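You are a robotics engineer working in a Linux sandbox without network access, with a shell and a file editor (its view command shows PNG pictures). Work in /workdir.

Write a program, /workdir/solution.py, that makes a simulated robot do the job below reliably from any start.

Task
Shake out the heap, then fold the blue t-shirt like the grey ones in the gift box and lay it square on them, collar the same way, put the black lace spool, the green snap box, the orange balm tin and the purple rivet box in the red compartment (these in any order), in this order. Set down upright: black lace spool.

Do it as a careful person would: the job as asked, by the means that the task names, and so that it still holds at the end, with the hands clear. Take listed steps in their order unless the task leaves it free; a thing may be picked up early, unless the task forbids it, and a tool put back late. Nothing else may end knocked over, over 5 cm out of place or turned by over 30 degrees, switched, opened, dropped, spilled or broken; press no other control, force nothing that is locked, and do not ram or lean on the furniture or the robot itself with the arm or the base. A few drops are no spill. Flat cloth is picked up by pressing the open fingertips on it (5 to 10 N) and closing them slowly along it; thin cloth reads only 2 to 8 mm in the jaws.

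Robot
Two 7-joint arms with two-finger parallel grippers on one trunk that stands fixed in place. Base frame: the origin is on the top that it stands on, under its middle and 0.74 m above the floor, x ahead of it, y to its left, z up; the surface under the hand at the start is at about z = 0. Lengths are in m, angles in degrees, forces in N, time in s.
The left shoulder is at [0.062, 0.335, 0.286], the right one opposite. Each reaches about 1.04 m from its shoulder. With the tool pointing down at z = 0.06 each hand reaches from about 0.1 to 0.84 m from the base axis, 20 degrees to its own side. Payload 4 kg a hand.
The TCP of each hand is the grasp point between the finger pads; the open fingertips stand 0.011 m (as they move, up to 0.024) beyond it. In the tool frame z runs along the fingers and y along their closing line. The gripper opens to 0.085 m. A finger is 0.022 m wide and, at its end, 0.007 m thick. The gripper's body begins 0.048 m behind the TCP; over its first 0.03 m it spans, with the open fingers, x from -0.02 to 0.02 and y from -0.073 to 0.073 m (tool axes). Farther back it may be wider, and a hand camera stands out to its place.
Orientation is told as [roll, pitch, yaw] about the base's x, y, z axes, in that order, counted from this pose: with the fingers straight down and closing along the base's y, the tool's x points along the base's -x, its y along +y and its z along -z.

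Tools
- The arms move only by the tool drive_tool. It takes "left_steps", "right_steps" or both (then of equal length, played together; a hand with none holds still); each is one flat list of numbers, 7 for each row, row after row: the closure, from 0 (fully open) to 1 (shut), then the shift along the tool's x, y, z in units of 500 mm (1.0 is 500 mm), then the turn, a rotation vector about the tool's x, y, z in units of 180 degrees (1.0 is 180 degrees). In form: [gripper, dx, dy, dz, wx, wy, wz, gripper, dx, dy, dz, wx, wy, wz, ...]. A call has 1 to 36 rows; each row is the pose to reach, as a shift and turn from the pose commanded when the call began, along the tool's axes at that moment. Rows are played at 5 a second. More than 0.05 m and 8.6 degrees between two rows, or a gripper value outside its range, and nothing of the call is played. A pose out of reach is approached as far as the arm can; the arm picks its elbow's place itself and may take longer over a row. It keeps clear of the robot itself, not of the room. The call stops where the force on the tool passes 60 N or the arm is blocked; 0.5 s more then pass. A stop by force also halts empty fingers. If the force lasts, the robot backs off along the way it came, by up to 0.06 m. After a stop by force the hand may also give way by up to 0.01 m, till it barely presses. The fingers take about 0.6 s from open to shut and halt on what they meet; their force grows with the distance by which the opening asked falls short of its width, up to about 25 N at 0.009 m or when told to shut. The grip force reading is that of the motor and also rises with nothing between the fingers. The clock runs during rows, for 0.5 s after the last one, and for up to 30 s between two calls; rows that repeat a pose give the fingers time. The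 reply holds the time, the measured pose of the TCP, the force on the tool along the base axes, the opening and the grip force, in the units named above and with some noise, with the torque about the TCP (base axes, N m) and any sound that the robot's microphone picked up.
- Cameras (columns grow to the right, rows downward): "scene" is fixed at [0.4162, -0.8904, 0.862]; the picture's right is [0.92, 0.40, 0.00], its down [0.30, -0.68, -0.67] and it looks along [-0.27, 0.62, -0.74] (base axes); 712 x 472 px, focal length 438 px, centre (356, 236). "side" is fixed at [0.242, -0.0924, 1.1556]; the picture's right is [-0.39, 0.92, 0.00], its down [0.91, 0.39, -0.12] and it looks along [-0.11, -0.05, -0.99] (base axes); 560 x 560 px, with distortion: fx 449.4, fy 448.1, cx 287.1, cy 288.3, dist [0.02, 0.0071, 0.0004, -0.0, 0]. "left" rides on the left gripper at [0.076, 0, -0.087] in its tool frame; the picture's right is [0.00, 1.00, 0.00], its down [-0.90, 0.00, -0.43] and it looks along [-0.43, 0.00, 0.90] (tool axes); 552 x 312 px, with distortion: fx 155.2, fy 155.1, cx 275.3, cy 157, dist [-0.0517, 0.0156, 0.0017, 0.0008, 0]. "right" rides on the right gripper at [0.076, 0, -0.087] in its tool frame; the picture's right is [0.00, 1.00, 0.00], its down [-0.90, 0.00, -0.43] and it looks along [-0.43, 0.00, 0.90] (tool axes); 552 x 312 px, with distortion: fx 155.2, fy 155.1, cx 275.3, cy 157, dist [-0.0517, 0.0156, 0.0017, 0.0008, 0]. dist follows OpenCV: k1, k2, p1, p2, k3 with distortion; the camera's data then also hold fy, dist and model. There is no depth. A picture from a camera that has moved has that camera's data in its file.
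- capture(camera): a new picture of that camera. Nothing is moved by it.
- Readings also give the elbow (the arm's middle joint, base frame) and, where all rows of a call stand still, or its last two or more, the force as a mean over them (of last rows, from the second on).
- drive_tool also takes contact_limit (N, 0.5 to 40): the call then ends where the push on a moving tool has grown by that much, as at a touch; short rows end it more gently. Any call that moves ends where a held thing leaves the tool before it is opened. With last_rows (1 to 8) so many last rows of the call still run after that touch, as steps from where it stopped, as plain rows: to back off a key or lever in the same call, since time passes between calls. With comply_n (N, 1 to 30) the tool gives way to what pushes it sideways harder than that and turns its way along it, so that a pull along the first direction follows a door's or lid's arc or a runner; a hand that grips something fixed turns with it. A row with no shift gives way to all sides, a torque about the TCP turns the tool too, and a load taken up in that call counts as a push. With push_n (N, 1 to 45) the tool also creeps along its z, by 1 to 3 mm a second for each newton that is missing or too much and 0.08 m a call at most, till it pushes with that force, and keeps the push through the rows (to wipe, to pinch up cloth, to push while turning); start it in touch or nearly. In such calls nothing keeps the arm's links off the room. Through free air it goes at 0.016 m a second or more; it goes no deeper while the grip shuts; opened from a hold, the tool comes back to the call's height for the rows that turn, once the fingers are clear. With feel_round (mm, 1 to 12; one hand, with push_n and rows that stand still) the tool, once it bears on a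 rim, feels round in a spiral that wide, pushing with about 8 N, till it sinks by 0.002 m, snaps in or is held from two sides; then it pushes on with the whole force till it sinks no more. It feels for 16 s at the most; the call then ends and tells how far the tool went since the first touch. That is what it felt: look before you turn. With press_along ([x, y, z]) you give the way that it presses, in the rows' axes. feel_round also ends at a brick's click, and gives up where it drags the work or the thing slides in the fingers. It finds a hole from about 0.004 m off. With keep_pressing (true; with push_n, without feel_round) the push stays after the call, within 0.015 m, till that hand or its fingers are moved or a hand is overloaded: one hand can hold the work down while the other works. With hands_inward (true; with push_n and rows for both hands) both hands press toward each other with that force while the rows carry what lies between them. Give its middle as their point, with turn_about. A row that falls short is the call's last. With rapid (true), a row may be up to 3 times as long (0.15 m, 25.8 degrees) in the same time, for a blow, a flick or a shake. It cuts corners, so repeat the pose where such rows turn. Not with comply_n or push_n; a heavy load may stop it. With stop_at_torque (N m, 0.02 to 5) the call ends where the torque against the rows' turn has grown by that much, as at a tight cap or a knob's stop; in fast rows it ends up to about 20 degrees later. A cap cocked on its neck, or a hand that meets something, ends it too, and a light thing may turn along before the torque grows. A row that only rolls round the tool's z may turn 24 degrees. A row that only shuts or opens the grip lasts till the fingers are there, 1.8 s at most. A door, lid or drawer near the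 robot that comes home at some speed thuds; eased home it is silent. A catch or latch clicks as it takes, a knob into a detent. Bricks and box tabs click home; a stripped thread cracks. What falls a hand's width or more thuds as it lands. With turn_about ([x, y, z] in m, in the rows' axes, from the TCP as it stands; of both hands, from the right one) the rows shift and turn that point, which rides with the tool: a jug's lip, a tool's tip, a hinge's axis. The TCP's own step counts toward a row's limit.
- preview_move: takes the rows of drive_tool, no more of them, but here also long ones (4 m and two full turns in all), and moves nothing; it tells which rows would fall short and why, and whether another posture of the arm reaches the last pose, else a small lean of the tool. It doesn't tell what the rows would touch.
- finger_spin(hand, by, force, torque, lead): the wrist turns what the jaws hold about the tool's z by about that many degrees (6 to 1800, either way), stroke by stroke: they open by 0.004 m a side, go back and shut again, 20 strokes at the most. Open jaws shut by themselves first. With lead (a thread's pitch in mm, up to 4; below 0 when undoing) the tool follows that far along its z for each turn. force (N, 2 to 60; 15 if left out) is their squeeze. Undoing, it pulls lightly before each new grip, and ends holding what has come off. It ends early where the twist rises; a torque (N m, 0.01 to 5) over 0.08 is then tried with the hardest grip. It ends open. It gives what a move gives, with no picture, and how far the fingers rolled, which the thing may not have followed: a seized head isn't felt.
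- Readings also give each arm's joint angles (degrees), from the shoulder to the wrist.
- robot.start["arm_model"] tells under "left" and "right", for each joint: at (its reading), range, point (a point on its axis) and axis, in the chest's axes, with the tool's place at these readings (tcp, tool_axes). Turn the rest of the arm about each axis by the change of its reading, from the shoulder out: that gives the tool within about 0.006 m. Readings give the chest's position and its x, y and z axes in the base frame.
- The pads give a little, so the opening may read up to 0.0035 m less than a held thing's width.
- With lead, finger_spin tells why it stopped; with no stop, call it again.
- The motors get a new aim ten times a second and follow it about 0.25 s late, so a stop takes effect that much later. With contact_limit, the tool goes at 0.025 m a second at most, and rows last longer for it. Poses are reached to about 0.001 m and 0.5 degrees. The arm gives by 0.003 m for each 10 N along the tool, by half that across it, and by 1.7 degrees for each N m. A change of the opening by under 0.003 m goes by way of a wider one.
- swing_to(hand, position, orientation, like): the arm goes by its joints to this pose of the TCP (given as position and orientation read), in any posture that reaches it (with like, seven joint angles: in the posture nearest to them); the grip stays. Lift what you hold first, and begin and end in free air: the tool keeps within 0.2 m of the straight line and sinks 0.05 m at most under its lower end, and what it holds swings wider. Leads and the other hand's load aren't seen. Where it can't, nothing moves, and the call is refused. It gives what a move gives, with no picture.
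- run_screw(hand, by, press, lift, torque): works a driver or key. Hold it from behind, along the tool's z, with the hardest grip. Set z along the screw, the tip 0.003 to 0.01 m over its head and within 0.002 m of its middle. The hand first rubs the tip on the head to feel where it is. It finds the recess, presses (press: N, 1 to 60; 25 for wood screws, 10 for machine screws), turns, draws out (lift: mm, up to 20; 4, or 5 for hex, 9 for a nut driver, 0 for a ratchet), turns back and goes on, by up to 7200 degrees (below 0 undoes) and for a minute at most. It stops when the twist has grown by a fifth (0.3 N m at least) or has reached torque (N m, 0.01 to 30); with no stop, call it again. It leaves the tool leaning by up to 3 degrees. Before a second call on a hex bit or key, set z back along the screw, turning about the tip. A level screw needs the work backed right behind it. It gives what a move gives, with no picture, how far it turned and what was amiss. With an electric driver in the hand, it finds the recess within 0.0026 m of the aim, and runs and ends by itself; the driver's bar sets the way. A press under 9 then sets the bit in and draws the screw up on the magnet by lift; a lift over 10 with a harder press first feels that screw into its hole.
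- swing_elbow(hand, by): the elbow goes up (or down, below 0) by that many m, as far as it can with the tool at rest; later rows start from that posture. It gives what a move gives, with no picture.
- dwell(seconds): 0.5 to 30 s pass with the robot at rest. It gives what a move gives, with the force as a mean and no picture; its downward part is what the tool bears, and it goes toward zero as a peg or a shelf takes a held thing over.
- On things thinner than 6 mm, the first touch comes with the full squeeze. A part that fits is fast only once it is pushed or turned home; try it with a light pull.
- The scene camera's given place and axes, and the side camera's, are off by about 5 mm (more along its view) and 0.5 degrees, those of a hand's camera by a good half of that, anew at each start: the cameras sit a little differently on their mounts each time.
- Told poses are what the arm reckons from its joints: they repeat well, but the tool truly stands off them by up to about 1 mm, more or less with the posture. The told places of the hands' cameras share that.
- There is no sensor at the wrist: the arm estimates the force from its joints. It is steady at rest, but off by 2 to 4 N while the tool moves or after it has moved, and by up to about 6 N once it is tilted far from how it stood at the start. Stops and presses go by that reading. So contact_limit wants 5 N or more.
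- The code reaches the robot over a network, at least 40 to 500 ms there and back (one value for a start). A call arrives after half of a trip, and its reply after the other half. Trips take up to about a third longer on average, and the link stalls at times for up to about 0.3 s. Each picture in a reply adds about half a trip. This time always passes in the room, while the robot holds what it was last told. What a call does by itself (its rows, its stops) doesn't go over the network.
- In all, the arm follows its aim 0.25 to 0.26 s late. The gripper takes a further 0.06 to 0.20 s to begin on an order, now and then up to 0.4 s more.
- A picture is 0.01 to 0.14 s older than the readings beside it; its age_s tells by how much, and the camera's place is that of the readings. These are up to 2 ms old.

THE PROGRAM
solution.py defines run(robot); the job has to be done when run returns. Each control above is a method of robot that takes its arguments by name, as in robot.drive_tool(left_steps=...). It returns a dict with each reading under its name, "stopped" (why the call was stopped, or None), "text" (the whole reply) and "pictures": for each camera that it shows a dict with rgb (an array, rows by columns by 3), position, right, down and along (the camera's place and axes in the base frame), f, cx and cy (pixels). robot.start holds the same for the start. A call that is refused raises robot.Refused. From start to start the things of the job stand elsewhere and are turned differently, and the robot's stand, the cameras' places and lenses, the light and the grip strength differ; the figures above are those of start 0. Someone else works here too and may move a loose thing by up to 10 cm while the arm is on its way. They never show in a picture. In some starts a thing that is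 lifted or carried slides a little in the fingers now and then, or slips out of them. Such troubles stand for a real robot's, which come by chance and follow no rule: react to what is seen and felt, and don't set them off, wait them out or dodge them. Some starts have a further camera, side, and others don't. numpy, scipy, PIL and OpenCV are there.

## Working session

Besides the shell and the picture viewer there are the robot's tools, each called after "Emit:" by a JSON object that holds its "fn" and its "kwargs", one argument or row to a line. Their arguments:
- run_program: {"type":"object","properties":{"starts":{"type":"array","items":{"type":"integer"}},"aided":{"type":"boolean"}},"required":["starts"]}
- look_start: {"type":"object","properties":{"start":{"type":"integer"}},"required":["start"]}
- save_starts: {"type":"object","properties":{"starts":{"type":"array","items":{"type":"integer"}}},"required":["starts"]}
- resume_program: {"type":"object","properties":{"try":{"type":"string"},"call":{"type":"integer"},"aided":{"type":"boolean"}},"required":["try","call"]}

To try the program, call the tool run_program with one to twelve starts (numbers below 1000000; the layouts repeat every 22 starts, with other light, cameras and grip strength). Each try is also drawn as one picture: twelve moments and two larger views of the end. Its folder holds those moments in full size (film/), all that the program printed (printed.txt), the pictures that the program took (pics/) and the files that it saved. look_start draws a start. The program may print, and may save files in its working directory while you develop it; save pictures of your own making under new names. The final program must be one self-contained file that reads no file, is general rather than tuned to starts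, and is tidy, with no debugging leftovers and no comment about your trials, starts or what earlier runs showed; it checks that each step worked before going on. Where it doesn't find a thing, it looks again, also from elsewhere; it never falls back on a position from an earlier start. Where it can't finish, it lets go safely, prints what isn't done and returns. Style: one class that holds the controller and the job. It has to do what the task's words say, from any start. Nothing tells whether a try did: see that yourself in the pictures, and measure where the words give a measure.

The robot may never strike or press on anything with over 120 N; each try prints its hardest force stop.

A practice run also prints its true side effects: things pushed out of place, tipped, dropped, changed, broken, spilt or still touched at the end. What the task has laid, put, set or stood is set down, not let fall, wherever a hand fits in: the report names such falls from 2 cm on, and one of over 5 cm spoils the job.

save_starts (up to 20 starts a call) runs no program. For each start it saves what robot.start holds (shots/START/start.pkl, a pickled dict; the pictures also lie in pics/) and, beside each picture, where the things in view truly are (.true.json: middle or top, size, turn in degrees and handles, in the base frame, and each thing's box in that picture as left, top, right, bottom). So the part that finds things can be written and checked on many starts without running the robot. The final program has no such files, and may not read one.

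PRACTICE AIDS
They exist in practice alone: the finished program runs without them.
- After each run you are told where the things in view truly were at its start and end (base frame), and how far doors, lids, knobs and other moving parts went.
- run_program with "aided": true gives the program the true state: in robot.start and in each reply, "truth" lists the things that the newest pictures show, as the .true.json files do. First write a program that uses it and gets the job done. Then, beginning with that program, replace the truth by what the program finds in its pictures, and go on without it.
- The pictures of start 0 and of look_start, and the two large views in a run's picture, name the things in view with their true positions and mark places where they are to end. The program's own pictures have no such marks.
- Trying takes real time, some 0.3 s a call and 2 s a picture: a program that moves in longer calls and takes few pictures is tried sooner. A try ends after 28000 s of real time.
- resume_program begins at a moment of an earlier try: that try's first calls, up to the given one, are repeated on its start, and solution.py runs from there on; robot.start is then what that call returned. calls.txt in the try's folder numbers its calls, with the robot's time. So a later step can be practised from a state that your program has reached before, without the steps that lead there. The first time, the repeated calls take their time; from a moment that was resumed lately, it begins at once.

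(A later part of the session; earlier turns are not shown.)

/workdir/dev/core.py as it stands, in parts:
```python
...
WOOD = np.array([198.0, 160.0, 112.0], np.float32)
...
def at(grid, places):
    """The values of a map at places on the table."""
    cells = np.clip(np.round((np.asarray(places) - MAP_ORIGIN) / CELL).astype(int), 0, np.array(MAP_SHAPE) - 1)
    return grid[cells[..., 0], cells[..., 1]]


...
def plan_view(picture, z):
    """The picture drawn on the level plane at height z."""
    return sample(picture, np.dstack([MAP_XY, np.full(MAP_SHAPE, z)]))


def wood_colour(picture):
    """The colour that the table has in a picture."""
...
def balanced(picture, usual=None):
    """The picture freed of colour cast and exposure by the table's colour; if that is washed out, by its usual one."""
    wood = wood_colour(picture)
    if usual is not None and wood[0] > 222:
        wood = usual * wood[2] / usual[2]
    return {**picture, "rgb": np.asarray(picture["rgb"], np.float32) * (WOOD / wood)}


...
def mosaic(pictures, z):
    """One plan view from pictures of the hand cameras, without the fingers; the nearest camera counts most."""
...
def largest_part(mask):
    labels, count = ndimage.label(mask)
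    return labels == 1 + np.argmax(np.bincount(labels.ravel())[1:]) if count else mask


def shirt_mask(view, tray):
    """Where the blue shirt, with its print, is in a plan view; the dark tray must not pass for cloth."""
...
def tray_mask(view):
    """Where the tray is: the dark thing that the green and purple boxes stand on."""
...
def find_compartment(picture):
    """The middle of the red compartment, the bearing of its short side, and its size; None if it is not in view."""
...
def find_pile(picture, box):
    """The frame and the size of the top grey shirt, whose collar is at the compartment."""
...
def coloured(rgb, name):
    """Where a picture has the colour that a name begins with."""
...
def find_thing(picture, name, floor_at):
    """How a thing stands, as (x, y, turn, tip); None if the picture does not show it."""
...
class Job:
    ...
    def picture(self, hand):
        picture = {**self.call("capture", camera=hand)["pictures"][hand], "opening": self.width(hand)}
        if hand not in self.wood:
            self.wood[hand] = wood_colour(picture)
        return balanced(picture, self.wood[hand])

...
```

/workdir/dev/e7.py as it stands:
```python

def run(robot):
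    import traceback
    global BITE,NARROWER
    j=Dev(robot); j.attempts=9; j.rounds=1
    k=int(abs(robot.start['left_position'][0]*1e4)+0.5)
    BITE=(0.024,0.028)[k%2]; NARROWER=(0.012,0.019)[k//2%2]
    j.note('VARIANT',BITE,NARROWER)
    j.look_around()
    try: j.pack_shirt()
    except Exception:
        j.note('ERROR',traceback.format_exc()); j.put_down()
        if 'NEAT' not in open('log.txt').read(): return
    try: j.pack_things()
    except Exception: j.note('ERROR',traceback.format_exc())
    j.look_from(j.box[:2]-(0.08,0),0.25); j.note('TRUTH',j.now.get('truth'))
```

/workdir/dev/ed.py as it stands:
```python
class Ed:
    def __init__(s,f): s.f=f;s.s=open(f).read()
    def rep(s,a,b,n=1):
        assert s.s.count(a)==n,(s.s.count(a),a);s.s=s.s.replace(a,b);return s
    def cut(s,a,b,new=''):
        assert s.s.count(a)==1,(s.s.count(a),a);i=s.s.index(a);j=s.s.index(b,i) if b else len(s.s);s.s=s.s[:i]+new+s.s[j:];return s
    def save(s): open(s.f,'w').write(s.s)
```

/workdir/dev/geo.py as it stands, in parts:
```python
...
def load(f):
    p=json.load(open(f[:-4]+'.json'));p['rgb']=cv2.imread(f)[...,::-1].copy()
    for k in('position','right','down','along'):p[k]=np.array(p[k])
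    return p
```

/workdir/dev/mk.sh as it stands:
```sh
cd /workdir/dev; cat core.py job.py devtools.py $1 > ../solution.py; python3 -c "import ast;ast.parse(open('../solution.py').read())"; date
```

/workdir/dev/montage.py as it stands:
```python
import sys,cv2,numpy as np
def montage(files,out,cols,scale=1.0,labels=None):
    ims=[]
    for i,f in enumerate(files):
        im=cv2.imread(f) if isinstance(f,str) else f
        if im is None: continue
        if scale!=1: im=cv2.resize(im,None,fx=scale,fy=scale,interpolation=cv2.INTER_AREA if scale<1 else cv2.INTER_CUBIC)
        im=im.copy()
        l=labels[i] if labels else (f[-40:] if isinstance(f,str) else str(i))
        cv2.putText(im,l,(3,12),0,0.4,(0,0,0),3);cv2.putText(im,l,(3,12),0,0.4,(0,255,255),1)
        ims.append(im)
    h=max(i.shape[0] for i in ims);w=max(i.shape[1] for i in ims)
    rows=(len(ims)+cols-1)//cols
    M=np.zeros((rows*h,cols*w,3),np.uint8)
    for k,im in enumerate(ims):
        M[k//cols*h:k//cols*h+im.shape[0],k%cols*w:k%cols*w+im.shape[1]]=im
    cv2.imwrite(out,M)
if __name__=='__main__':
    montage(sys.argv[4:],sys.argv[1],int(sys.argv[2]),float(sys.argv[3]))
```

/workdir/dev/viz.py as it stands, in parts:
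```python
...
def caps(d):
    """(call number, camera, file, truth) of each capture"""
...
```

```bash
cd /workdir/dev; timeout 550 python3 t6.py c 2>&1 | cut -c1-230 | tail -40
```

```text
[ 0.5  -0.56  0.  ] [0, 0, 0, 0, 0] True 1.1
[ 0.5  -0.56  0.  ] [0.03, 0.03, 6, 0, 0] True 1.2
[ 0.5  -0.56  0.  ] [-0.03, -0.03, -6, 0, 0] True 1.2
[ 0.52 -0.58  5.  ] [0, 0, 0, 0, 0] True 1.1
[ 0.52 -0.58  5.  ] [0.03, 0.03, 6, 0, 0] True 1.1
[ 0.52 -0.58  5.  ] [-0.03, -0.03, -6, 0, 0] True 1.1
[ 0.48 -0.58 -5.  ] [0, 0, 0, 0, 0] True 1.1
[ 0.48 -0.58 -5.  ] [0.03, 0.03, 6, 0, 0] True 1.1
[ 0.48 -0.58 -5.  ] [-0.03, -0.03, -6, 0, 0] True 1.1
[ 0.48 -0.54  5.  ] [0, 0, 0, 0, 0] True 1.2
[ 0.48 -0.54  5.  ] [0.03, 0.03, 6, 0, 0] True 1.2
[ 0.48 -0.54  5.  ] [-0.03, -0.03, -6, 0, 0] True 1.2
[ 0.52 -0.54 -5.  ] [0, 0, 0, 0, 0] True 1.1
[ 0.52 -0.54 -5.  ] [0.03, 0.03, 6, 0, 0] True 1.2
[ 0.52 -0.54 -5.  ] [-0.03, -0.03, -6, 0, 0] True 1.1
```

```bash
cd /workdir/dev; cat t20.py; cat t25.py; cat geo.py | head -30; ls ../runs; ls ../runs/008_start15 | head -60; ls ../runs/008_start15/pics | wc -l
```

```text
from viz import *
from scipy import ndimage
ims=[]
for d in runs('008'):
    c=caps(d);cs={x[0]:x for x in c};first=[b for a,b in zip(c,c[1:]) if a[1]=='left' and b[1]=='right'][0];w=C.wood_colour(load(first[2]))
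    print(d[-7:],w.astype(int),C.wood_colour(load(c[0][2])).astype(int),end=' ')
    for f in sorted(glob.glob(d+'/v*pile.jpg'))[::3]:
        p=load(cs[int(f.split('/v')[-1][:3])][2])
        view=C.mosaic([C.balanced({**p,'opening':0.085},w)],0.056);m=ndimage.binary_fill_holes(C.largest_part(ndimage.binary_opening(C.coloured(view,'blue'))))
        print(C.wood_colour(p).astype(int),np.round(np.median(C.tones(view[m]),1),2),end=' ')
        ims.append(cv2.resize(draw(view,m,crop=(-0.1,0.4,-0.8,-0.35)),None,fx=.5,fy=.5))
    print()
montage(ims,'m1.png',7)
import sys
from viz import *
from multiprocessing import Pool
def job(a):
    s,n,f,kind,name,old=a;p=C.balanced({**load(f),'opening':0.085});sc=[];o=C.fit_thing
    def ft(*k):
        r=o(*k);sc.append(round(r[0],2));return r
    C.fit_thing=ft;r=C.find_thing(p,name,lambda g:0.004 if g[0]<0.34 else 0.0);C.fit_thing=o
    return f"{s}:{n}{kind[0]}{sorted(sc)[::-1]}"+(' NONE' if r is None else '' if old and np.abs(r[:2]-old[:2]).max()<0.004 and r[3]==old[3] else ' '+str(r.round(3).tolist()))
J=[]
for d in runs(sys.argv[1]):
    s=d.split('start')[-1];cs={c[0]:c for c in caps(d)};k=0
    for m in re.finditer(r'#(\d+) cap.*\n(LOCATE|CLOSE) (\w+ \w+ \w+) (.*)',open(d+'/log.txt').read()):
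        if m.group(3).startswith(sys.argv[2]): J.append((s,int(m.group(1)),cs[int(m.group(1))][2],m.group(2),m.group(3),eval(m.group(4))))
with Pool(2) as P: print('; '.join(P.map(job,J)).replace(', ',' ').replace('np.float64',''))
import numpy as np,cv2,pickle,json
def project(p,P):
    P=np.asarray(P,float)-np.asarray(p['position'])
    z=P@np.asarray(p['along']);x=P@np.asarray(p['right'])/z;y=P@np.asarray(p['down'])/z
    if 'dist' in p:
        k1,k2,p1,p2,k3=p['dist'];r=x*x+y*y;s=1+k1*r+k2*r*r+k3*r**3
        x,y=x*s+2*p1*x*y+p2*(r+2*x*x),y*s+p1*(r+2*y*y)+2*p2*x*y
    u=p['f']*x+p['cx'];v=p.get('fy',p['f'])*y+p['cy']
    u=np.where(z>0.01,u,-1e4);v=np.where(z>0.01,v,-1e4)
    return np.stack([u,v],-1)
def top(p,x0=-0.15,x1=0.7,y0=-0.9,y1=0.5,res=0.001,z=0,grid=False):
    xs=np.arange(x1,x0,-res);ys=np.arange(y1,y0,-res)
    X,Y=np.meshgrid(xs,ys,indexing='ij')
    uv=project(p,np.stack([X,Y,np.full_like(X,z)],-1)).astype(np.float32)
    im=cv2.remap(np.ascontiguousarray(p['rgb'][...,::-1]),uv[...,0],uv[...,1],cv2.INTER_CUBIC)
    if grid:
        for x in np.arange(np.ceil(x0*10),x1*10):
            r=int((x1-x/10)/res);cv2.line(im,(0,r),(im.shape[1],r),(0,255,0),1);cv2.putText(im,'%.1f'%(x/10),(0,r),0,0.4,(0,255,255),1)
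        for y in np.arange(np.ceil(y0*10),y1*10):
            c=int((y1-y/10)/res);cv2.line(im,(c,0),(c,im.shape[0]),(0,255,0),1);cv2.putText(im,'%.1f'%(y/10),(c,10),0,0.4,(0,255,255),1)
    return im
def load(f):
    p=json.load(open(f[:-4]+'.json'));p['rgb']=cv2.imread(f)[...,::-1].copy()
    for k in('position','right','down','along'):p[k]=np.array(p[k])
    return p
003_start0
004_start0
004_start1
004_start2
004_start3
005_start0
005_start1
005_start11
005_start12
005_start14
005_start17
005_start18
005_start2
005_start5
005_start7
006_start0
006_start1
006_start11
006_start12
006_start14
006_start17
006_start2
006_start3
006_start5
006_start7
007_start0
007_start1
007_start11
007_start12
007_start14
007_start17
007_start2
007_start3
007_start4
007_start5
007_start6
007_start7
008_start1
008_start10
008_start11
008_start13
008_start15
008_start16
008_start19
008_start2
008_start20
008_start21
008_start8
008_start9
calls.txt
film
film.png
log.txt
pics
printed.txt
solution.py
v012_state.jpg
v021_trail.jpg
v031_trail.jpg
v045_state.jpg
v059_state.jpg
v073_state.jpg
v088_flat.jpg
v099_side.jpg
v110_side.jpg
v121_half.jpg
v136_pile.jpg
110
```

```bash
cd /workdir/dev; python3 t20.py; cat viz.py
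```

```text
_start1 [189 153 104] [200 163 112] 
_start2 [199 155 105] [212 167 114] 
_start8 [227 169 107] [250 195 132] [252 206 143] [ 0.32 -0.03  0.03] [253 207 141] [ 0.35 -0.04 -0.01] 
_start9 [178 143  99] [186 149 105] [185 150 106] [ 0.39 -0.04  0.03] [213 173 123] [ 0.39 -0.04  0.01] 
start10 [224 173 117] [242 191 131] 
start11 [192 143  91] [208 156 100] 
start13 [175 135  87] [180 139  91] [208 162 107] [ 0.4  -0.05  0.05] [200 156 103] [ 0.41 -0.05  0.05] 
start15 [218 175 126] [252 216 163] [253 241 184] [ 0.28 -0.01 -0.11] 
start16 [167 132  93] [200 159 115] [222 179 130] [ 0.4  -0.05  0.02] [213 171 124] [ 0.37 -0.04  0.04] 
start19 [207 154  97] [213 163 105] [248 194 135] [ 0.37 -0.04  0.03] [239 188 132] [ 0.37 -0.04  0.02] 
start20 [201 167 120] [218 186 135] 
start21 [243 188 131] [249 200 145] [253 214 159] [0.28 0.01 0.05] [252 209 153] [ 0.31 -0.02  0.01] 
import core as C, numpy as np, cv2, re, glob
from geo import load
from montage import montage
def draw(view,mask=None,points=(),lines=(),crop=(0.1,0.72,-0.5,0.3),truth=()):
    im = cv2.resize(np.clip(view[..., ::-1], 0, 255).astype(np.uint8), None, fx=2, fy=2, interpolation=cv2.INTER_CUBIC)
    px = lambda p: ((np.asarray(p)[..., :2] - C.MAP_ORIGIN) / C.CELL * 2 + 0.5)[..., ::-1].round().astype(np.int32)
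    if mask is not None:
        cs, _ = cv2.findContours(cv2.resize(mask.astype(np.uint8), None, fx=2, fy=2, interpolation=cv2.INTER_NEAREST), cv2.RETR_LIST, cv2.CHAIN_APPROX_NONE)
        cv2.drawContours(im, cs, -1, (255, 255, 255), 1)
    for i,l in enumerate(lines): cv2.polylines(im, [px(l)], True, [(0, 255, 0),(0,200,255),(255,0,255)][i%3], 2)
    for i, p in enumerate(points): cv2.circle(im, tuple(int(v) for v in px(p)), 7, [(0, 0, 255), (0, 255, 255), (255, 0, 255), (0, 255, 0)][i % 4], -1)
    for n,p in zip('HHSSN',truth): cv2.putText(im,n,tuple(int(v) for v in px(p)+[-8,8]),0,0.8,(0,0,0),2)
    im=im[::-1,::-1];x0,x1,y0,y1=crop
    return im[int((0.72-x1)*1000):int((0.72-x0)*1000),int((0.42-y1)*1000):int((0.42-y0)*1000)].copy()
def caps(d):
    """(call number, camera, file, truth) of each capture"""
    files=[f for f in sorted(glob.glob(d+'/pics/*.png')) if not f.split('/')[-1].startswith('000')]
    out=[]
    L=[l for l in open(d+'/log.txt') if re.match(r'#\d+ cap',l)]
    for l,f in zip(L,files[-len(L):]):
        v=[float(x) for x in re.findall(r'-?\d+\.\d+',l)]
        out.append((int(l.split()[0][1:]),l.split()[2],f,np.reshape(v[:15],(-1,3))))
    return out
def runs(r): return sorted(glob.glob(f'../runs/{r}_*'),key=lambda d:int(re.search(r'start(\d+)',d).group(1)))
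```

View /workdir/dev/m1.png

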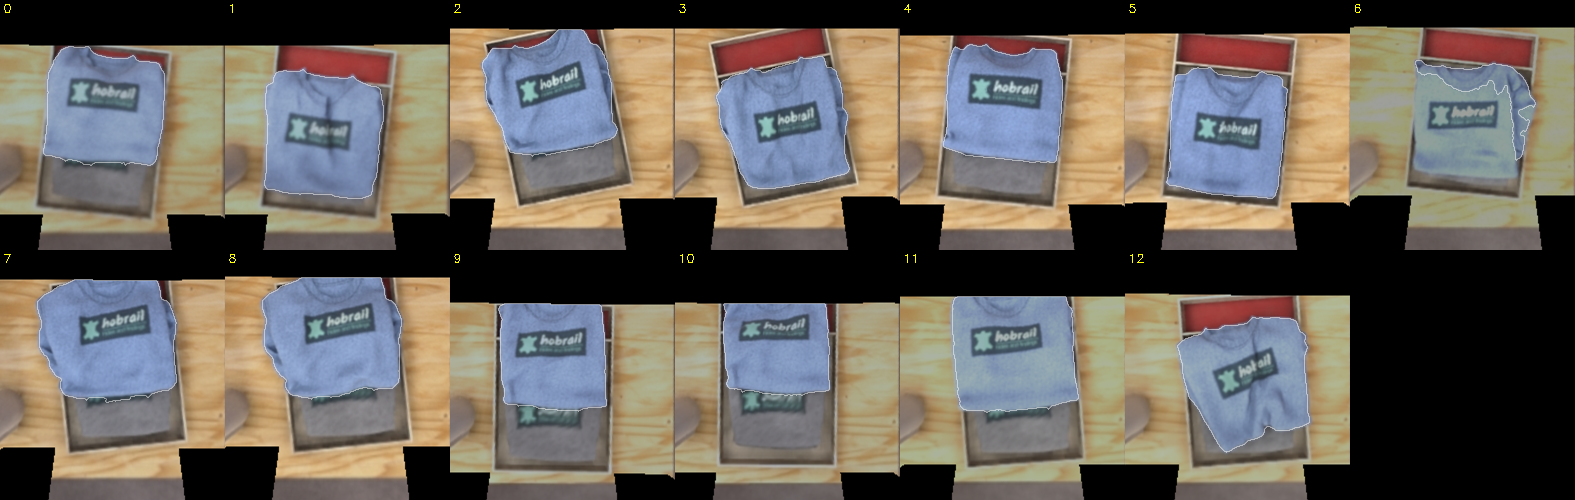

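```bash
cd /workdir/dev; cat > t26.py <<'E'
from viz import *
d='../runs/008_start15';cs={x[0]:x for x in caps(d)};p=load(cs[136][2])
v=C.plan_view(p,0.056)
for xy in ((0.12,-0.58),(0.15,-0.58),(0.17,-0.55),(0.22,-0.52),(0.26,-0.58),(0.27,-0.62),(0.2,-0.4),(0.2,-0.78),(0.06,-0.58)): print(xy,C.at(v,xy).astype(int))
r=p['rgb'].reshape(-1,3).astype(float);w=r[(r[:,0]>r[:,2]*1.25)&(r[:,1]>r[:,2]*1.1)]
for b in range(90,220,10):
    s=w[np.abs(w[:,2]-b)<3];print(b,len(s),np.median(s,0) if len(s) else '')
cv2.imwrite('m1.png',cv2.resize(p['rgb'][...,::-1],None,fx=2,fy=2))
E
python3 t26.py
```

```text
(0.12, -0.58) [208 241 254]
(0.15, -0.58) [103 130 157]
(0.17, -0.55) [108 134 160]
(0.22, -0.52) [230 253 254]
(0.26, -0.58) [164 173 211]
(0.27, -0.62) [196 192 190]
(0.2, -0.4) [254 254 240]
(0.2, -0.78) [254 253 204]
(0.06, -0.58) [216 247 254]
90 764 [188. 138.  90.]
100 692 [204. 155. 100.]
110 782 [216. 167. 110.]
120 749 [226. 178. 120.]
130 811 [242. 192. 130.]
140 1482 [252. 209. 140.]
150 2019 [253. 218. 150.]
160 2154 [254. 226. 160.]
170 2182 [255. 236. 170.]
180 2173 [255. 245. 180.]
190 2842 [255. 253. 190.]
200 3111 [255. 255. 200.]
210 0 
```

View /workdir/dev/m1.png

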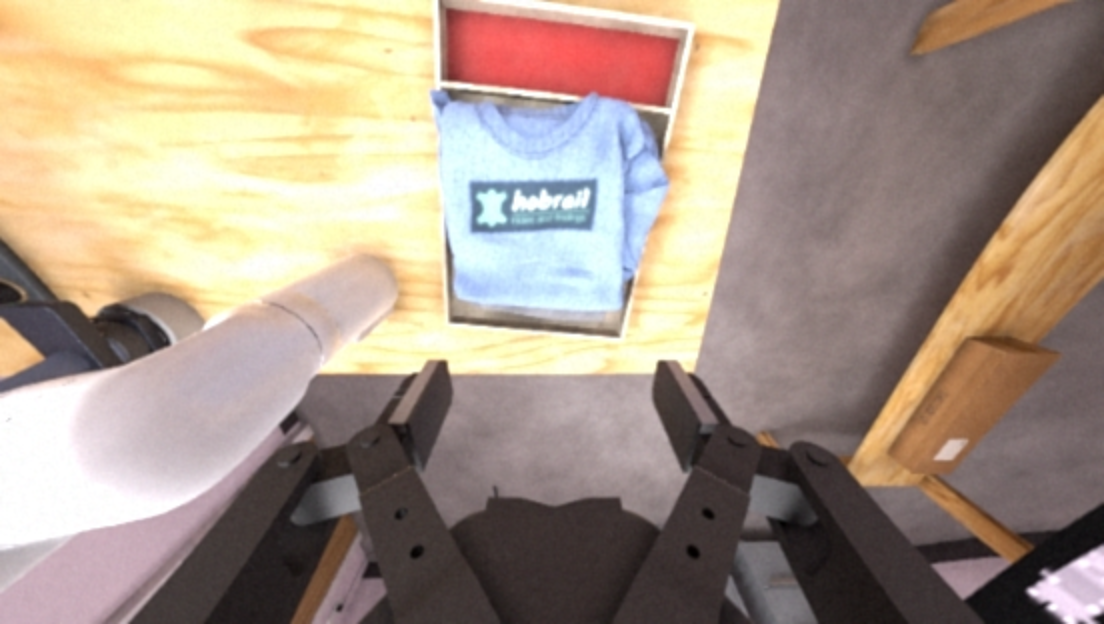

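```bash
cd /workdir/dev; python3 - <<'E'
from ed import Ed
e=Ed('core.py')
e.rep('''    return {**picture, "rgb": np.asarray(picture["rgb"], np.float32) * (WOOD / wood)}
''','''    rgb = np.array(picture["rgb"], np.float32)
    clipped_blue = (rgb[..., 2] > 248) & (rgb[..., 1] > 210) & (rgb[..., 0] < 240)
    rgb[clipped_blue, 2] = 1.2 * rgb[clipped_blue, 1]
    return {**picture, "rgb": rgb * (WOOD / wood)}
''').save()
E
cat > t27.py <<'E'
from viz import *
from scipy import ndimage
import sys
for s in (8,10,15,21):
    d=f'../runs/008_start{s}';c=caps(d);cs={x[0]:x for x in c}
    prs=[(a,b) for a,b in zip(c,c[1:]) if a[1]=='left' and b[1]=='right' and b[0]==a[0]+1]
    w={x[1]:C.wood_colour(load(x[2])) for x in prs[0]}
    L=lambda x,new:C.balanced({**load(x[2]),'opening':0.085},w[x[1]] if new else None)
    tray=C.tray_mask(C.mosaic([L(x,1) for x in prs[0]],0.008))
    print(s,[[int(C.shirt_mask(C.mosaic([L(x,n) for x in pr],0.004),tray).sum()) for n in (0,1)] for pr in prs[1::2]])
    log=open(d+'/log.txt').read()
    for m in re.finditer(r'#(\d+) cap.*\nBOX',log):
        for n in (0,1):
            p=L(cs[int(m.group(1))],n);b,sz=C.find_compartment(p);print('  ',b.round(3),sz.round(3),*[x.round(3) for x in C.find_pile(p,b)])
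    for f in glob.glob(d+'/v*pile.jpg'):
        view=C.mosaic([L(cs[int(f.split('/v')[-1][:3])],1)],0.056);m=ndimage.binary_fill_holes(C.largest_part(ndimage.binary_opening(C.coloured(view,'blue'))));print('   pile',m.sum(),end='')
    out=[]
    for m in re.finditer(r'#(\d+) cap.*\n(LOCATE|CLOSE) (\w+ \w+ \w+) (.*)',log):
        r=C.find_thing(L(cs[int(m.group(1))],1),m.group(3),lambda g:0.004 if g[0]<0.34 else 0.0);old=eval(m.group(4))
        out.append(m.group(3)[:2]+(' NONE' if r is None else '' if old and np.abs(r[:2]-old[:2]).max()<0.004 and r[3]==old[3] else ' '+str(r.round(3).tolist())))
    print('  ',out)
E
timeout 570 python3 t27.py
```

```text
8 [[8092, 8107], [35777, 35910], [34842, 34860], [13130, 13132]]
   [ 0.279 -0.576 -5.618] [0.061 0.228] [ 0.087 -0.556  3.882] [0.278 0.222]
   [ 0.279 -0.576 -5.618] [0.061 0.228] [ 0.087 -0.556  3.882] [0.278 0.222]
   pile 12273   pile 13331   pile 12185   pile 13023   pile 12953   ['pu', 'pu', 'pu', 'or', 'or', 'or', 'or', 'or', 'or [0.45, -0.197, 88.688, 90.0]', 'or [0.446, -0.198, 10.001, 0.0]', 'or', 'or', 'or [0.451, -0.197, 87.828, 90.0]', 'or [0.451, -0.198, 88.932, 90.0]', 'or NONE', 'or NONE', 'or NONE', 'or NONE', 'or NONE', 'or [0.451, -0.193, -27.894, 90.0]', 'or NONE', 'or', 'or', 'or', 'or', 'or [0.447, -0.198, 11.927, 0.0]', 'or', 'or', 'or [0.449, -0.198, 95.912, 90.0]', 'or [0.446, -0.197, -4.852, 0.0]']
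10 [[7968, 7968], [42910, 42919], [32988, 32988], [13247, 13247], [13243, 13243]]
   [ 0.309 -0.554 14.281] [0.058 0.236] [ 0.158 -0.594 25.281] [0.222 0.195]
   [ 0.309 -0.554 14.281] [0.058 0.236] [ 0.158 -0.594 25.281] [0.222 0.195]
   ['pu', 'pu', 'pu', 'or', 'or', 'or', 'gr', 'gr', 'gr', 'bl', 'bl', 'bl [0.296, -0.467, 26.883, 0.0]', 'bl [0.295, -0.468, 30.179, 0.0]', 'bl NONE', 'bl NONE', 'bl NONE', 'bl NONE', 'bl', 'bl NONE', 'bl NONE', 'bl [0.295, -0.465, 36.625, 0.0]', 'bl NONE', 'bl NONE', 'bl NONE', 'bl NONE', 'bl NONE']
15 [[7834, 7845], [40355, 40382], [40483, 40499], [25022, 25052]]
   [ 0.316 -0.606 -6.009] [0.062 0.227] [ 0.159 -0.58   1.991] [0.207 0.205]
   [ 0.316 -0.606 -6.009] [0.062 0.227] [ 0.159 -0.58   1.991] [0.207 0.205]
   pile 11990   ['pu', 'pu', 'pu', 'or', 'or', 'or NONE', 'gr', 'gr', 'gr [0.278, -0.775, 96.45, 0.0]', 'bl NONE', 'bl NONE', 'bl NONE', 'bl NONE', 'bl NONE', 'bl NONE', 'bl NONE']
21 [[7605, 7599], [42380, 42432], [41070, 41132], [27400, 27383]]
   [ 0.28  -0.584  4.764] [0.058 0.233] [ 0.089 -0.592  8.764] [0.273 0.234]
   [ 0.28  -0.584  4.764] [0.058 0.233] [ 0.089 -0.592  8.764] [0.273 0.234]
   pile 13381   pile 13622   pile 13475   pile 11490   pile 13085   ['pu', 'pu', 'pu', 'or', 'or', 'or', 'or NONE', 'gr', 'gr', 'gr', 'bl NONE', 'bl NONE', 'bl NONE', 'bl NONE', 'bl NONE', 'bl NONE', 'bl NONE']
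```

```bash
cd /workdir/dev; for s in 8 10 15 21; do grep -B1 "^BOX" ../runs/008_start$s/log.txt | cut -c1-150; done; grep -h "LOCATE black" -B1 ../runs/008_start15/log.txt | cut -c1-80 | head; grep -c "cap" ../runs/008_start15/log.txt; ls ../runs/008_start15/pics/*.png | wc -l; diff <(sed -n '/^def find_compartment/,/^def coloured/p' core_v3.py) <(sed -n '/^def find_compartment/,/^def coloured/p' core.py)
```

```text
#7 cap right [[0.198, -0.089, 0.002], [0.127, -0.133, 0.005], [0.075, -0.111, 0.001], [0.253, -0.135, 0.001]] [0.091, -0.236, 0.009] 0.18 0.088
BOX [0.283, -0.572, -6.009] [0.063, 0.243] [0.102, -0.552, -6.009] [0.224, 0.201] tray [0.054, 0.148] [0.308, 0.228]
#7 cap right [[0.221, -0.113, 0.002], [0.139, -0.127, 0.005], [0.098, -0.087, 0.001], [0.255, -0.176, 0.001]] [0.067, -0.209, 0.009] 0.18 0.088
BOX [0.315, -0.549, 14.3] [0.063, 0.246] [0.136, -0.595, 14.3] [0.225, 0.201] tray [0.026, 0.146] [0.308, 0.222]
#9 cap right [[0.232, -0.14, 0.002], [0.15, -0.126, 0.005], [0.125, -0.075, 0.001], [0.244, -0.21, 0.001]] [0.055, -0.18, 0.009] 0.17 0.088
BOX [0.317, -0.608, -5.906] [0.062, 0.239] [0.14, -0.59, -6.406] [0.221, 0.197] tray [0.026, 0.148] [0.306, 0.222]
#7 cap right [[0.071, -0.199, 0.002], [0.153, -0.193, 0.005], [0.189, -0.238, 0.001], [0.043, -0.133, 0.001]] [0.234, -0.12, 0.009] 0.18 0.088
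BOX [0.283, -0.578, 4.497] [0.064, 0.244] [0.102, -0.592, 4.497] [0.227, 0.202] tray [0.024, 0.152] [0.304, 0.228]
#185 cap right [[0.285, -0.476, 0.034], [0.253, -0.703, 0.043], [0.179, -0.674, 
LOCATE black lace spool None
--
#187 cap right [[0.285, -0.476, 0.034], [0.253, -0.703, 0.043], [0.179, -0.674, 
LOCATE black lace spool None
--
#189 cap right [[0.285, -0.476, 0.034], [0.253, -0.703, 0.043], [0.179, -0.674, 
LOCATE black lace spool None
--
#191 cap right [[0.285, -0.476, 0.034], [0.253, -0.703, 0.043], [0.179, -0.674, 
51
55
```

```bash
cd /workdir/dev; ls ../runs/008_start8/pics | head -20 | tr '\n' ' '; echo; python3 -c "
from viz import *
c=caps('../runs/008_start8');print([x[:3] for x in c[:4]])
print(open(c[2][2][:-4]+'.json').read().replace('\n','').replace(' ',''))
p=C.balanced({**load(c[2][2]),'opening':0.085});b,s=C.find_compartment(p);print(b,s,C.find_pile(p,b))
import core_v3 as O
p=O.balanced({**load(c[2][2]),'opening':0.085});b,s=O.find_compartment(p);print(b,s,O.find_pile(p,b))
"; diff core_v3.py core.py | head -120
```

```text
000_left.json 000_left.png 000_right.json 000_right.png 000_scene.json 000_scene.png 000_side.json 000_side.png 006_right.json 006_right.png 009_left.json 009_left.png 010_right.json 010_right.png 012_left.json 012_left.png 013_right.json 013_right.png 026_left.json 026_left.png 
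[(4, 'right', '../runs/008_start8/pics/006_right.png'), (6, 'left', '../runs/008_start8/pics/009_left.png'), (7, 'right', '../runs/008_start8/pics/010_right.png'), (9, 'left', '../runs/008_start8/pics/012_left.png')]
{"position":[0.4158,-0.2703,0.5056],"right":[-0.003,-1.0,0.0035],"down":[-0.9033,0.0042,0.4289],"along":[-0.4289,-0.0018,-0.9033],"f":155.2,"cx":275.3,"cy":157.0,"fy":155.1,"dist":[-0.0517,0.0156,0.0017,0.0008,0],"model":"radial","age_s":0.031}
[ 0.27915198 -0.57562155 -5.61758423] [0.06127806 0.22788389] (array([ 0.0874038 , -0.55561412,  3.88241577]), array([0.27829275, 0.22217297]))
[ 0.27915198 -0.57562155 -5.61758423] [0.06127806 0.22788389] (array([ 0.0874038 , -0.55561412,  3.88241577]), array([0.27829275, 0.22217297]))
0a1
> import contextlib
32c33
< BITE = 0.022
---
> BITE = 0.024
34,35c35,36
< CORNER_TURN = 40
< CARRY_TILT = 40
---
> NARROWER = 0.019
> BOX_AT_HAND = np.array([0.5, -0.56, 0.0])
177,178c178,179
< def balanced(picture):
<     """The picture freed of colour cast and exposure, with the wood of the table as the reference."""
---
> def wood_colour(picture):
>     """The colour that the table has in a picture."""
182,185c183,196
<         return picture
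<     blue = tones(colours)[0]
<     wood = colours[(blue < np.percentile(blue, 25) + 0.3) & (np.abs(tones(colours)[1] - 0.07) < 0.15)]
<     return {**picture, "rgb": np.asarray(picture["rgb"], np.float32) * (WOOD / np.median(wood, axis=0))}
---
>         return WOOD
>     blue, green, _ = tones(colours)
>     return np.median(colours[(blue < np.percentile(blue, 25) + 0.3) & (np.abs(green - 0.07) < 0.15)], axis=0)
> 
> 
> def balanced(picture, usual=None):
>     """The picture freed of colour cast and exposure by the table's colour; if that is washed out, by its usual one."""
>     wood = wood_colour(picture)
>     if usual is not None and wood[0] > 222:
>         wood = usual * wood[2] / usual[2]
>     rgb = np.array(picture["rgb"], np.float32)
>     clipped_blue = (rgb[..., 2] > 248) & (rgb[..., 1] > 210) & (rgb[..., 0] < 240)
>     rgb[clipped_blue, 2] = 1.2 * rgb[clipped_blue, 1]
>     return {**picture, "rgb": rgb * (WOOD / wood)}
236a248,256
> def tray_mask(view):
>     """Where the tray is: the dark thing that the green and purple boxes stand on."""
>     boxes = ndimage.binary_opening(coloured(view, "green") | coloured(view, "purple"), iterations=3)
>     dark = ndimage.binary_closing(coloured(view, "slate") | coloured(view, "orange") | boxes, iterations=2)
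>     dark = ndimage.binary_opening(dark & inside(MAP_XY, TABLE) & ~inside(MAP_XY, MAST_FOOT), iterations=4)
>     tray = largest_part(ndimage.binary_propagation(boxes & dark, mask=dark))
>     return ndimage.binary_dilation(hull_mask(MAP_XY[tray]), iterations=2)
> 
> 
493c513,514
<             "slate": (np.abs(blue - 0.1) < 0.13) & (np.abs(light + 0.95) < 0.35) & (np.abs(green) < 0.1),
---
>             "slate": (np.abs(blue - 0.05) < 0.2) & (np.abs(light + 1.0) < 0.55) & (np.abs(green) < 0.1),
>             "blue": (blue > 0.16) & (green > -0.15) & (green < 0.04) & (light > -1.3),
567c588
<         self.stands = {}
---
>         self.wood, self.stands = {}, {}
587c608,611
<         return balanced({**self.call("capture", camera=hand)["pictures"][hand], "opening": self.width(hand)})
---
>         picture = {**self.call("capture", camera=hand)["pictures"][hand], "opening": self.width(hand)}
>         if hand not in self.wood:
>             self.wood[hand] = wood_colour(picture)
>         return balanced(picture, self.wood[hand])
750a775,781
> 
>     def untwist(self, hand):
>         """Bring an arm whose elbow has wandered aside back into its working posture."""
>         if abs(self.now[hand + "_joint angles"][2]) > 70:
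>             self.call("swing_elbow", hand=hand, by=0.3)
>             with contextlib.suppress(self.robot.Refused):
>                 self.swing(hand, self.aim[hand])
```

```bash
cd /workdir/dev; cat > t28.py <<'E'
from viz import *
ims=[]
for s in (8,10,15,21):
    d=f'../runs/008_start{s}';c=caps(d);cs={x[0]:x for x in c}
    k=[x[1] for x in c].index('left');w=C.wood_colour(load(c[k+1][2]))
    for u in (None,w):
        p=C.balanced({**load(c[k-1][2]),'opening':0.085},u);b,sz=C.find_compartment(p);print(s,b.round(3),sz.round(3),*[x.round(3) for x in C.find_pile(p,b)])
    if s>8:
      for m in list(re.finditer(r'#(\d+) cap.*\nLOCATE black.*None',open(d+'/log.txt').read()))[:3]:
        ims.append(np.clip(C.balanced(load(cs[int(m.group(1))][2]),w)['rgb'],0,255).astype(np.uint8)[...,::-1].copy())
montage(ims,'m1.png',3)
E
python3 t28.py
```

```text
8 [ 0.283 -0.572 -6.009] [0.063 0.243] [ 0.102 -0.552 -6.009] [0.224 0.201]
8 [ 0.283 -0.572 -6.009] [0.063 0.243] [ 0.102 -0.552 -6.509] [0.224 0.201]
10 [ 0.315 -0.549 14.3  ] [0.063 0.246] [ 0.136 -0.595 14.3  ] [0.225 0.201]
10 [ 0.315 -0.549 14.3  ] [0.063 0.246] [ 0.136 -0.595 14.3  ] [0.225 0.201]
15 [ 0.317 -0.608 -5.906] [0.062 0.239] [ 0.14  -0.59  -6.406] [0.221 0.197]
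15 [ 0.317 -0.608 -5.906] [0.062 0.239] [ 0.14  -0.59  -6.406] [0.221 0.197]
21 [ 0.283 -0.578  4.497] [0.064 0.244] [ 0.102 -0.592  4.497] [0.227 0.202]
21 [ 0.283 -0.578  4.497] [0.064 0.244] [ 0.102 -0.592  4.497] [0.227 0.202]
```

View /workdir/dev/m1.png

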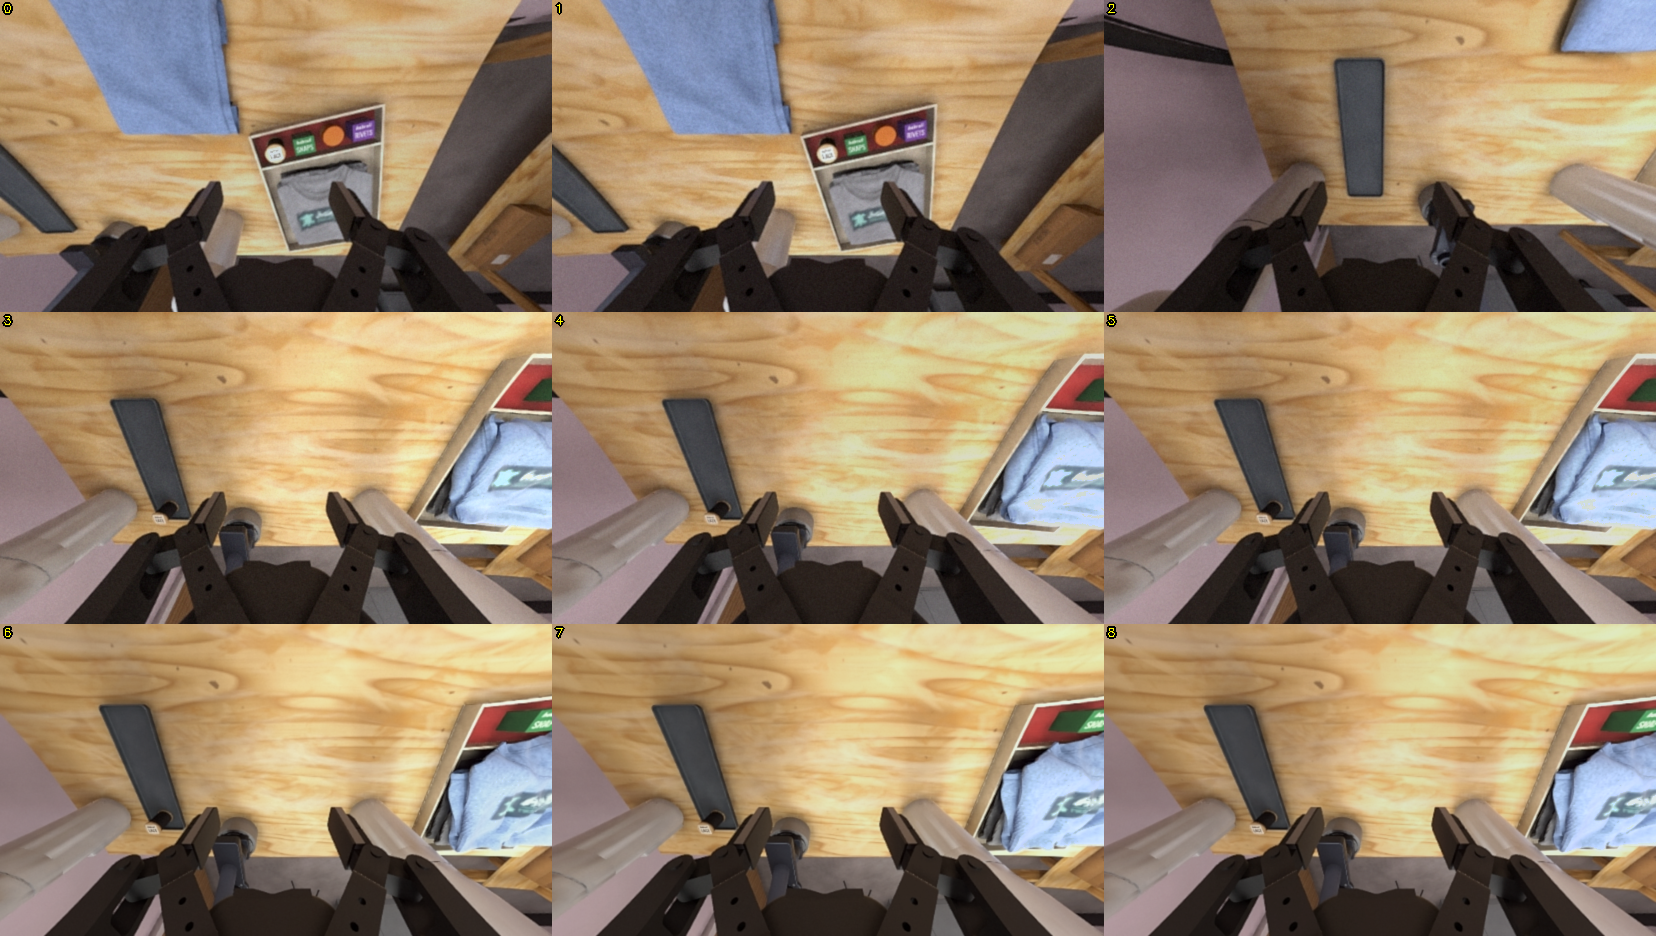

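```bash
cd /workdir/dev; sh mk.sh e7.py; cp core.py core_v4.py; cp job.py job_v4.py; timeout 300 python3 t6.py i 8 2>&1 | cut -c1-200 | tail -30
```

```text
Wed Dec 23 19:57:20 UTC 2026
[ 0.27 -0.53 14.  ] [0.055, 0.185, 0, 0]
   carry purple 0 [0.27, 0.18, 0.04, 0.0, 0.0, 0.0] [ 0.29 -0.62 14.    0.  ]
   carry orange 0 [0.2, 0.18, 0.04, 0.0, 0.0, 0.0] [ 0.28 -0.56 14.    0.  ]
   carry green  0 [0.13, 0.18, 0.04, 0.0, -10.0, -0.0] [ 0.27 -0.51 14.    0.  ]
   carry black  0 [0.06, 0.18, 0.04, 0.0, -20.0, -0.0] [ 0.25 -0.45 14.    0.  ]
  time 96.40000000000002
[ 0.28 -0.57 -6.  ] [0.45, -0.1, 30, 90]
   carry purple 0 [0.27, 0.18, 0.04, 0.0, 0.0, 0.0] [ 0.27 -0.66 -6.    0.  ]
   carry orange 0 [0.2, 0.18, 0.04, 0.0, 0.0, 0.0] [ 0.28 -0.6  -6.    0.  ]
   carry green  0 [0.13, 0.18, 0.04, 0.0, -10.0, -0.0] [ 0.29 -0.55 -6.    0.  ]
   carry black  0 [0.45, -0.1, 0.03, 30.0, 0.0, 0.0] [  0.45  -0.2  -90.    90.  ]
   carry black  90 [0.45, -0.21, 0.03, 90.0, 0.0, 50.0] [   0.29   -0.49 -186.      0.  ]
  time 118.99999999999984
[ 0.31 -0.58  6.  ] [0.4, -0.3, 170, 90]
   carry purple 0 [0.27, 0.18, 0.04, 0.0, 0.0, 0.0] [ 0.32 -0.66  6.    0.  ]
   carry orange 0 [0.2, 0.18, 0.04, 0.0, 0.0, 0.0] [ 0.31 -0.6   6.    0.  ]
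   carry green  0 [0.13, 0.18, 0.04, 0.0, -10.0, -0.0] [ 0.31 -0.55  6.    0.  ]
   carry black  0 [0.4, -0.3, 0.03, -10.0, 0.0, -0.0] [ 0.45 -0.2  90.   90.  ]
   carry black  90 [0.45, -0.19, 0.03, -90.0, -0.0, -50.0] [  0.3   -0.49 186.     0.  ]
  time 114.79999999999967
```

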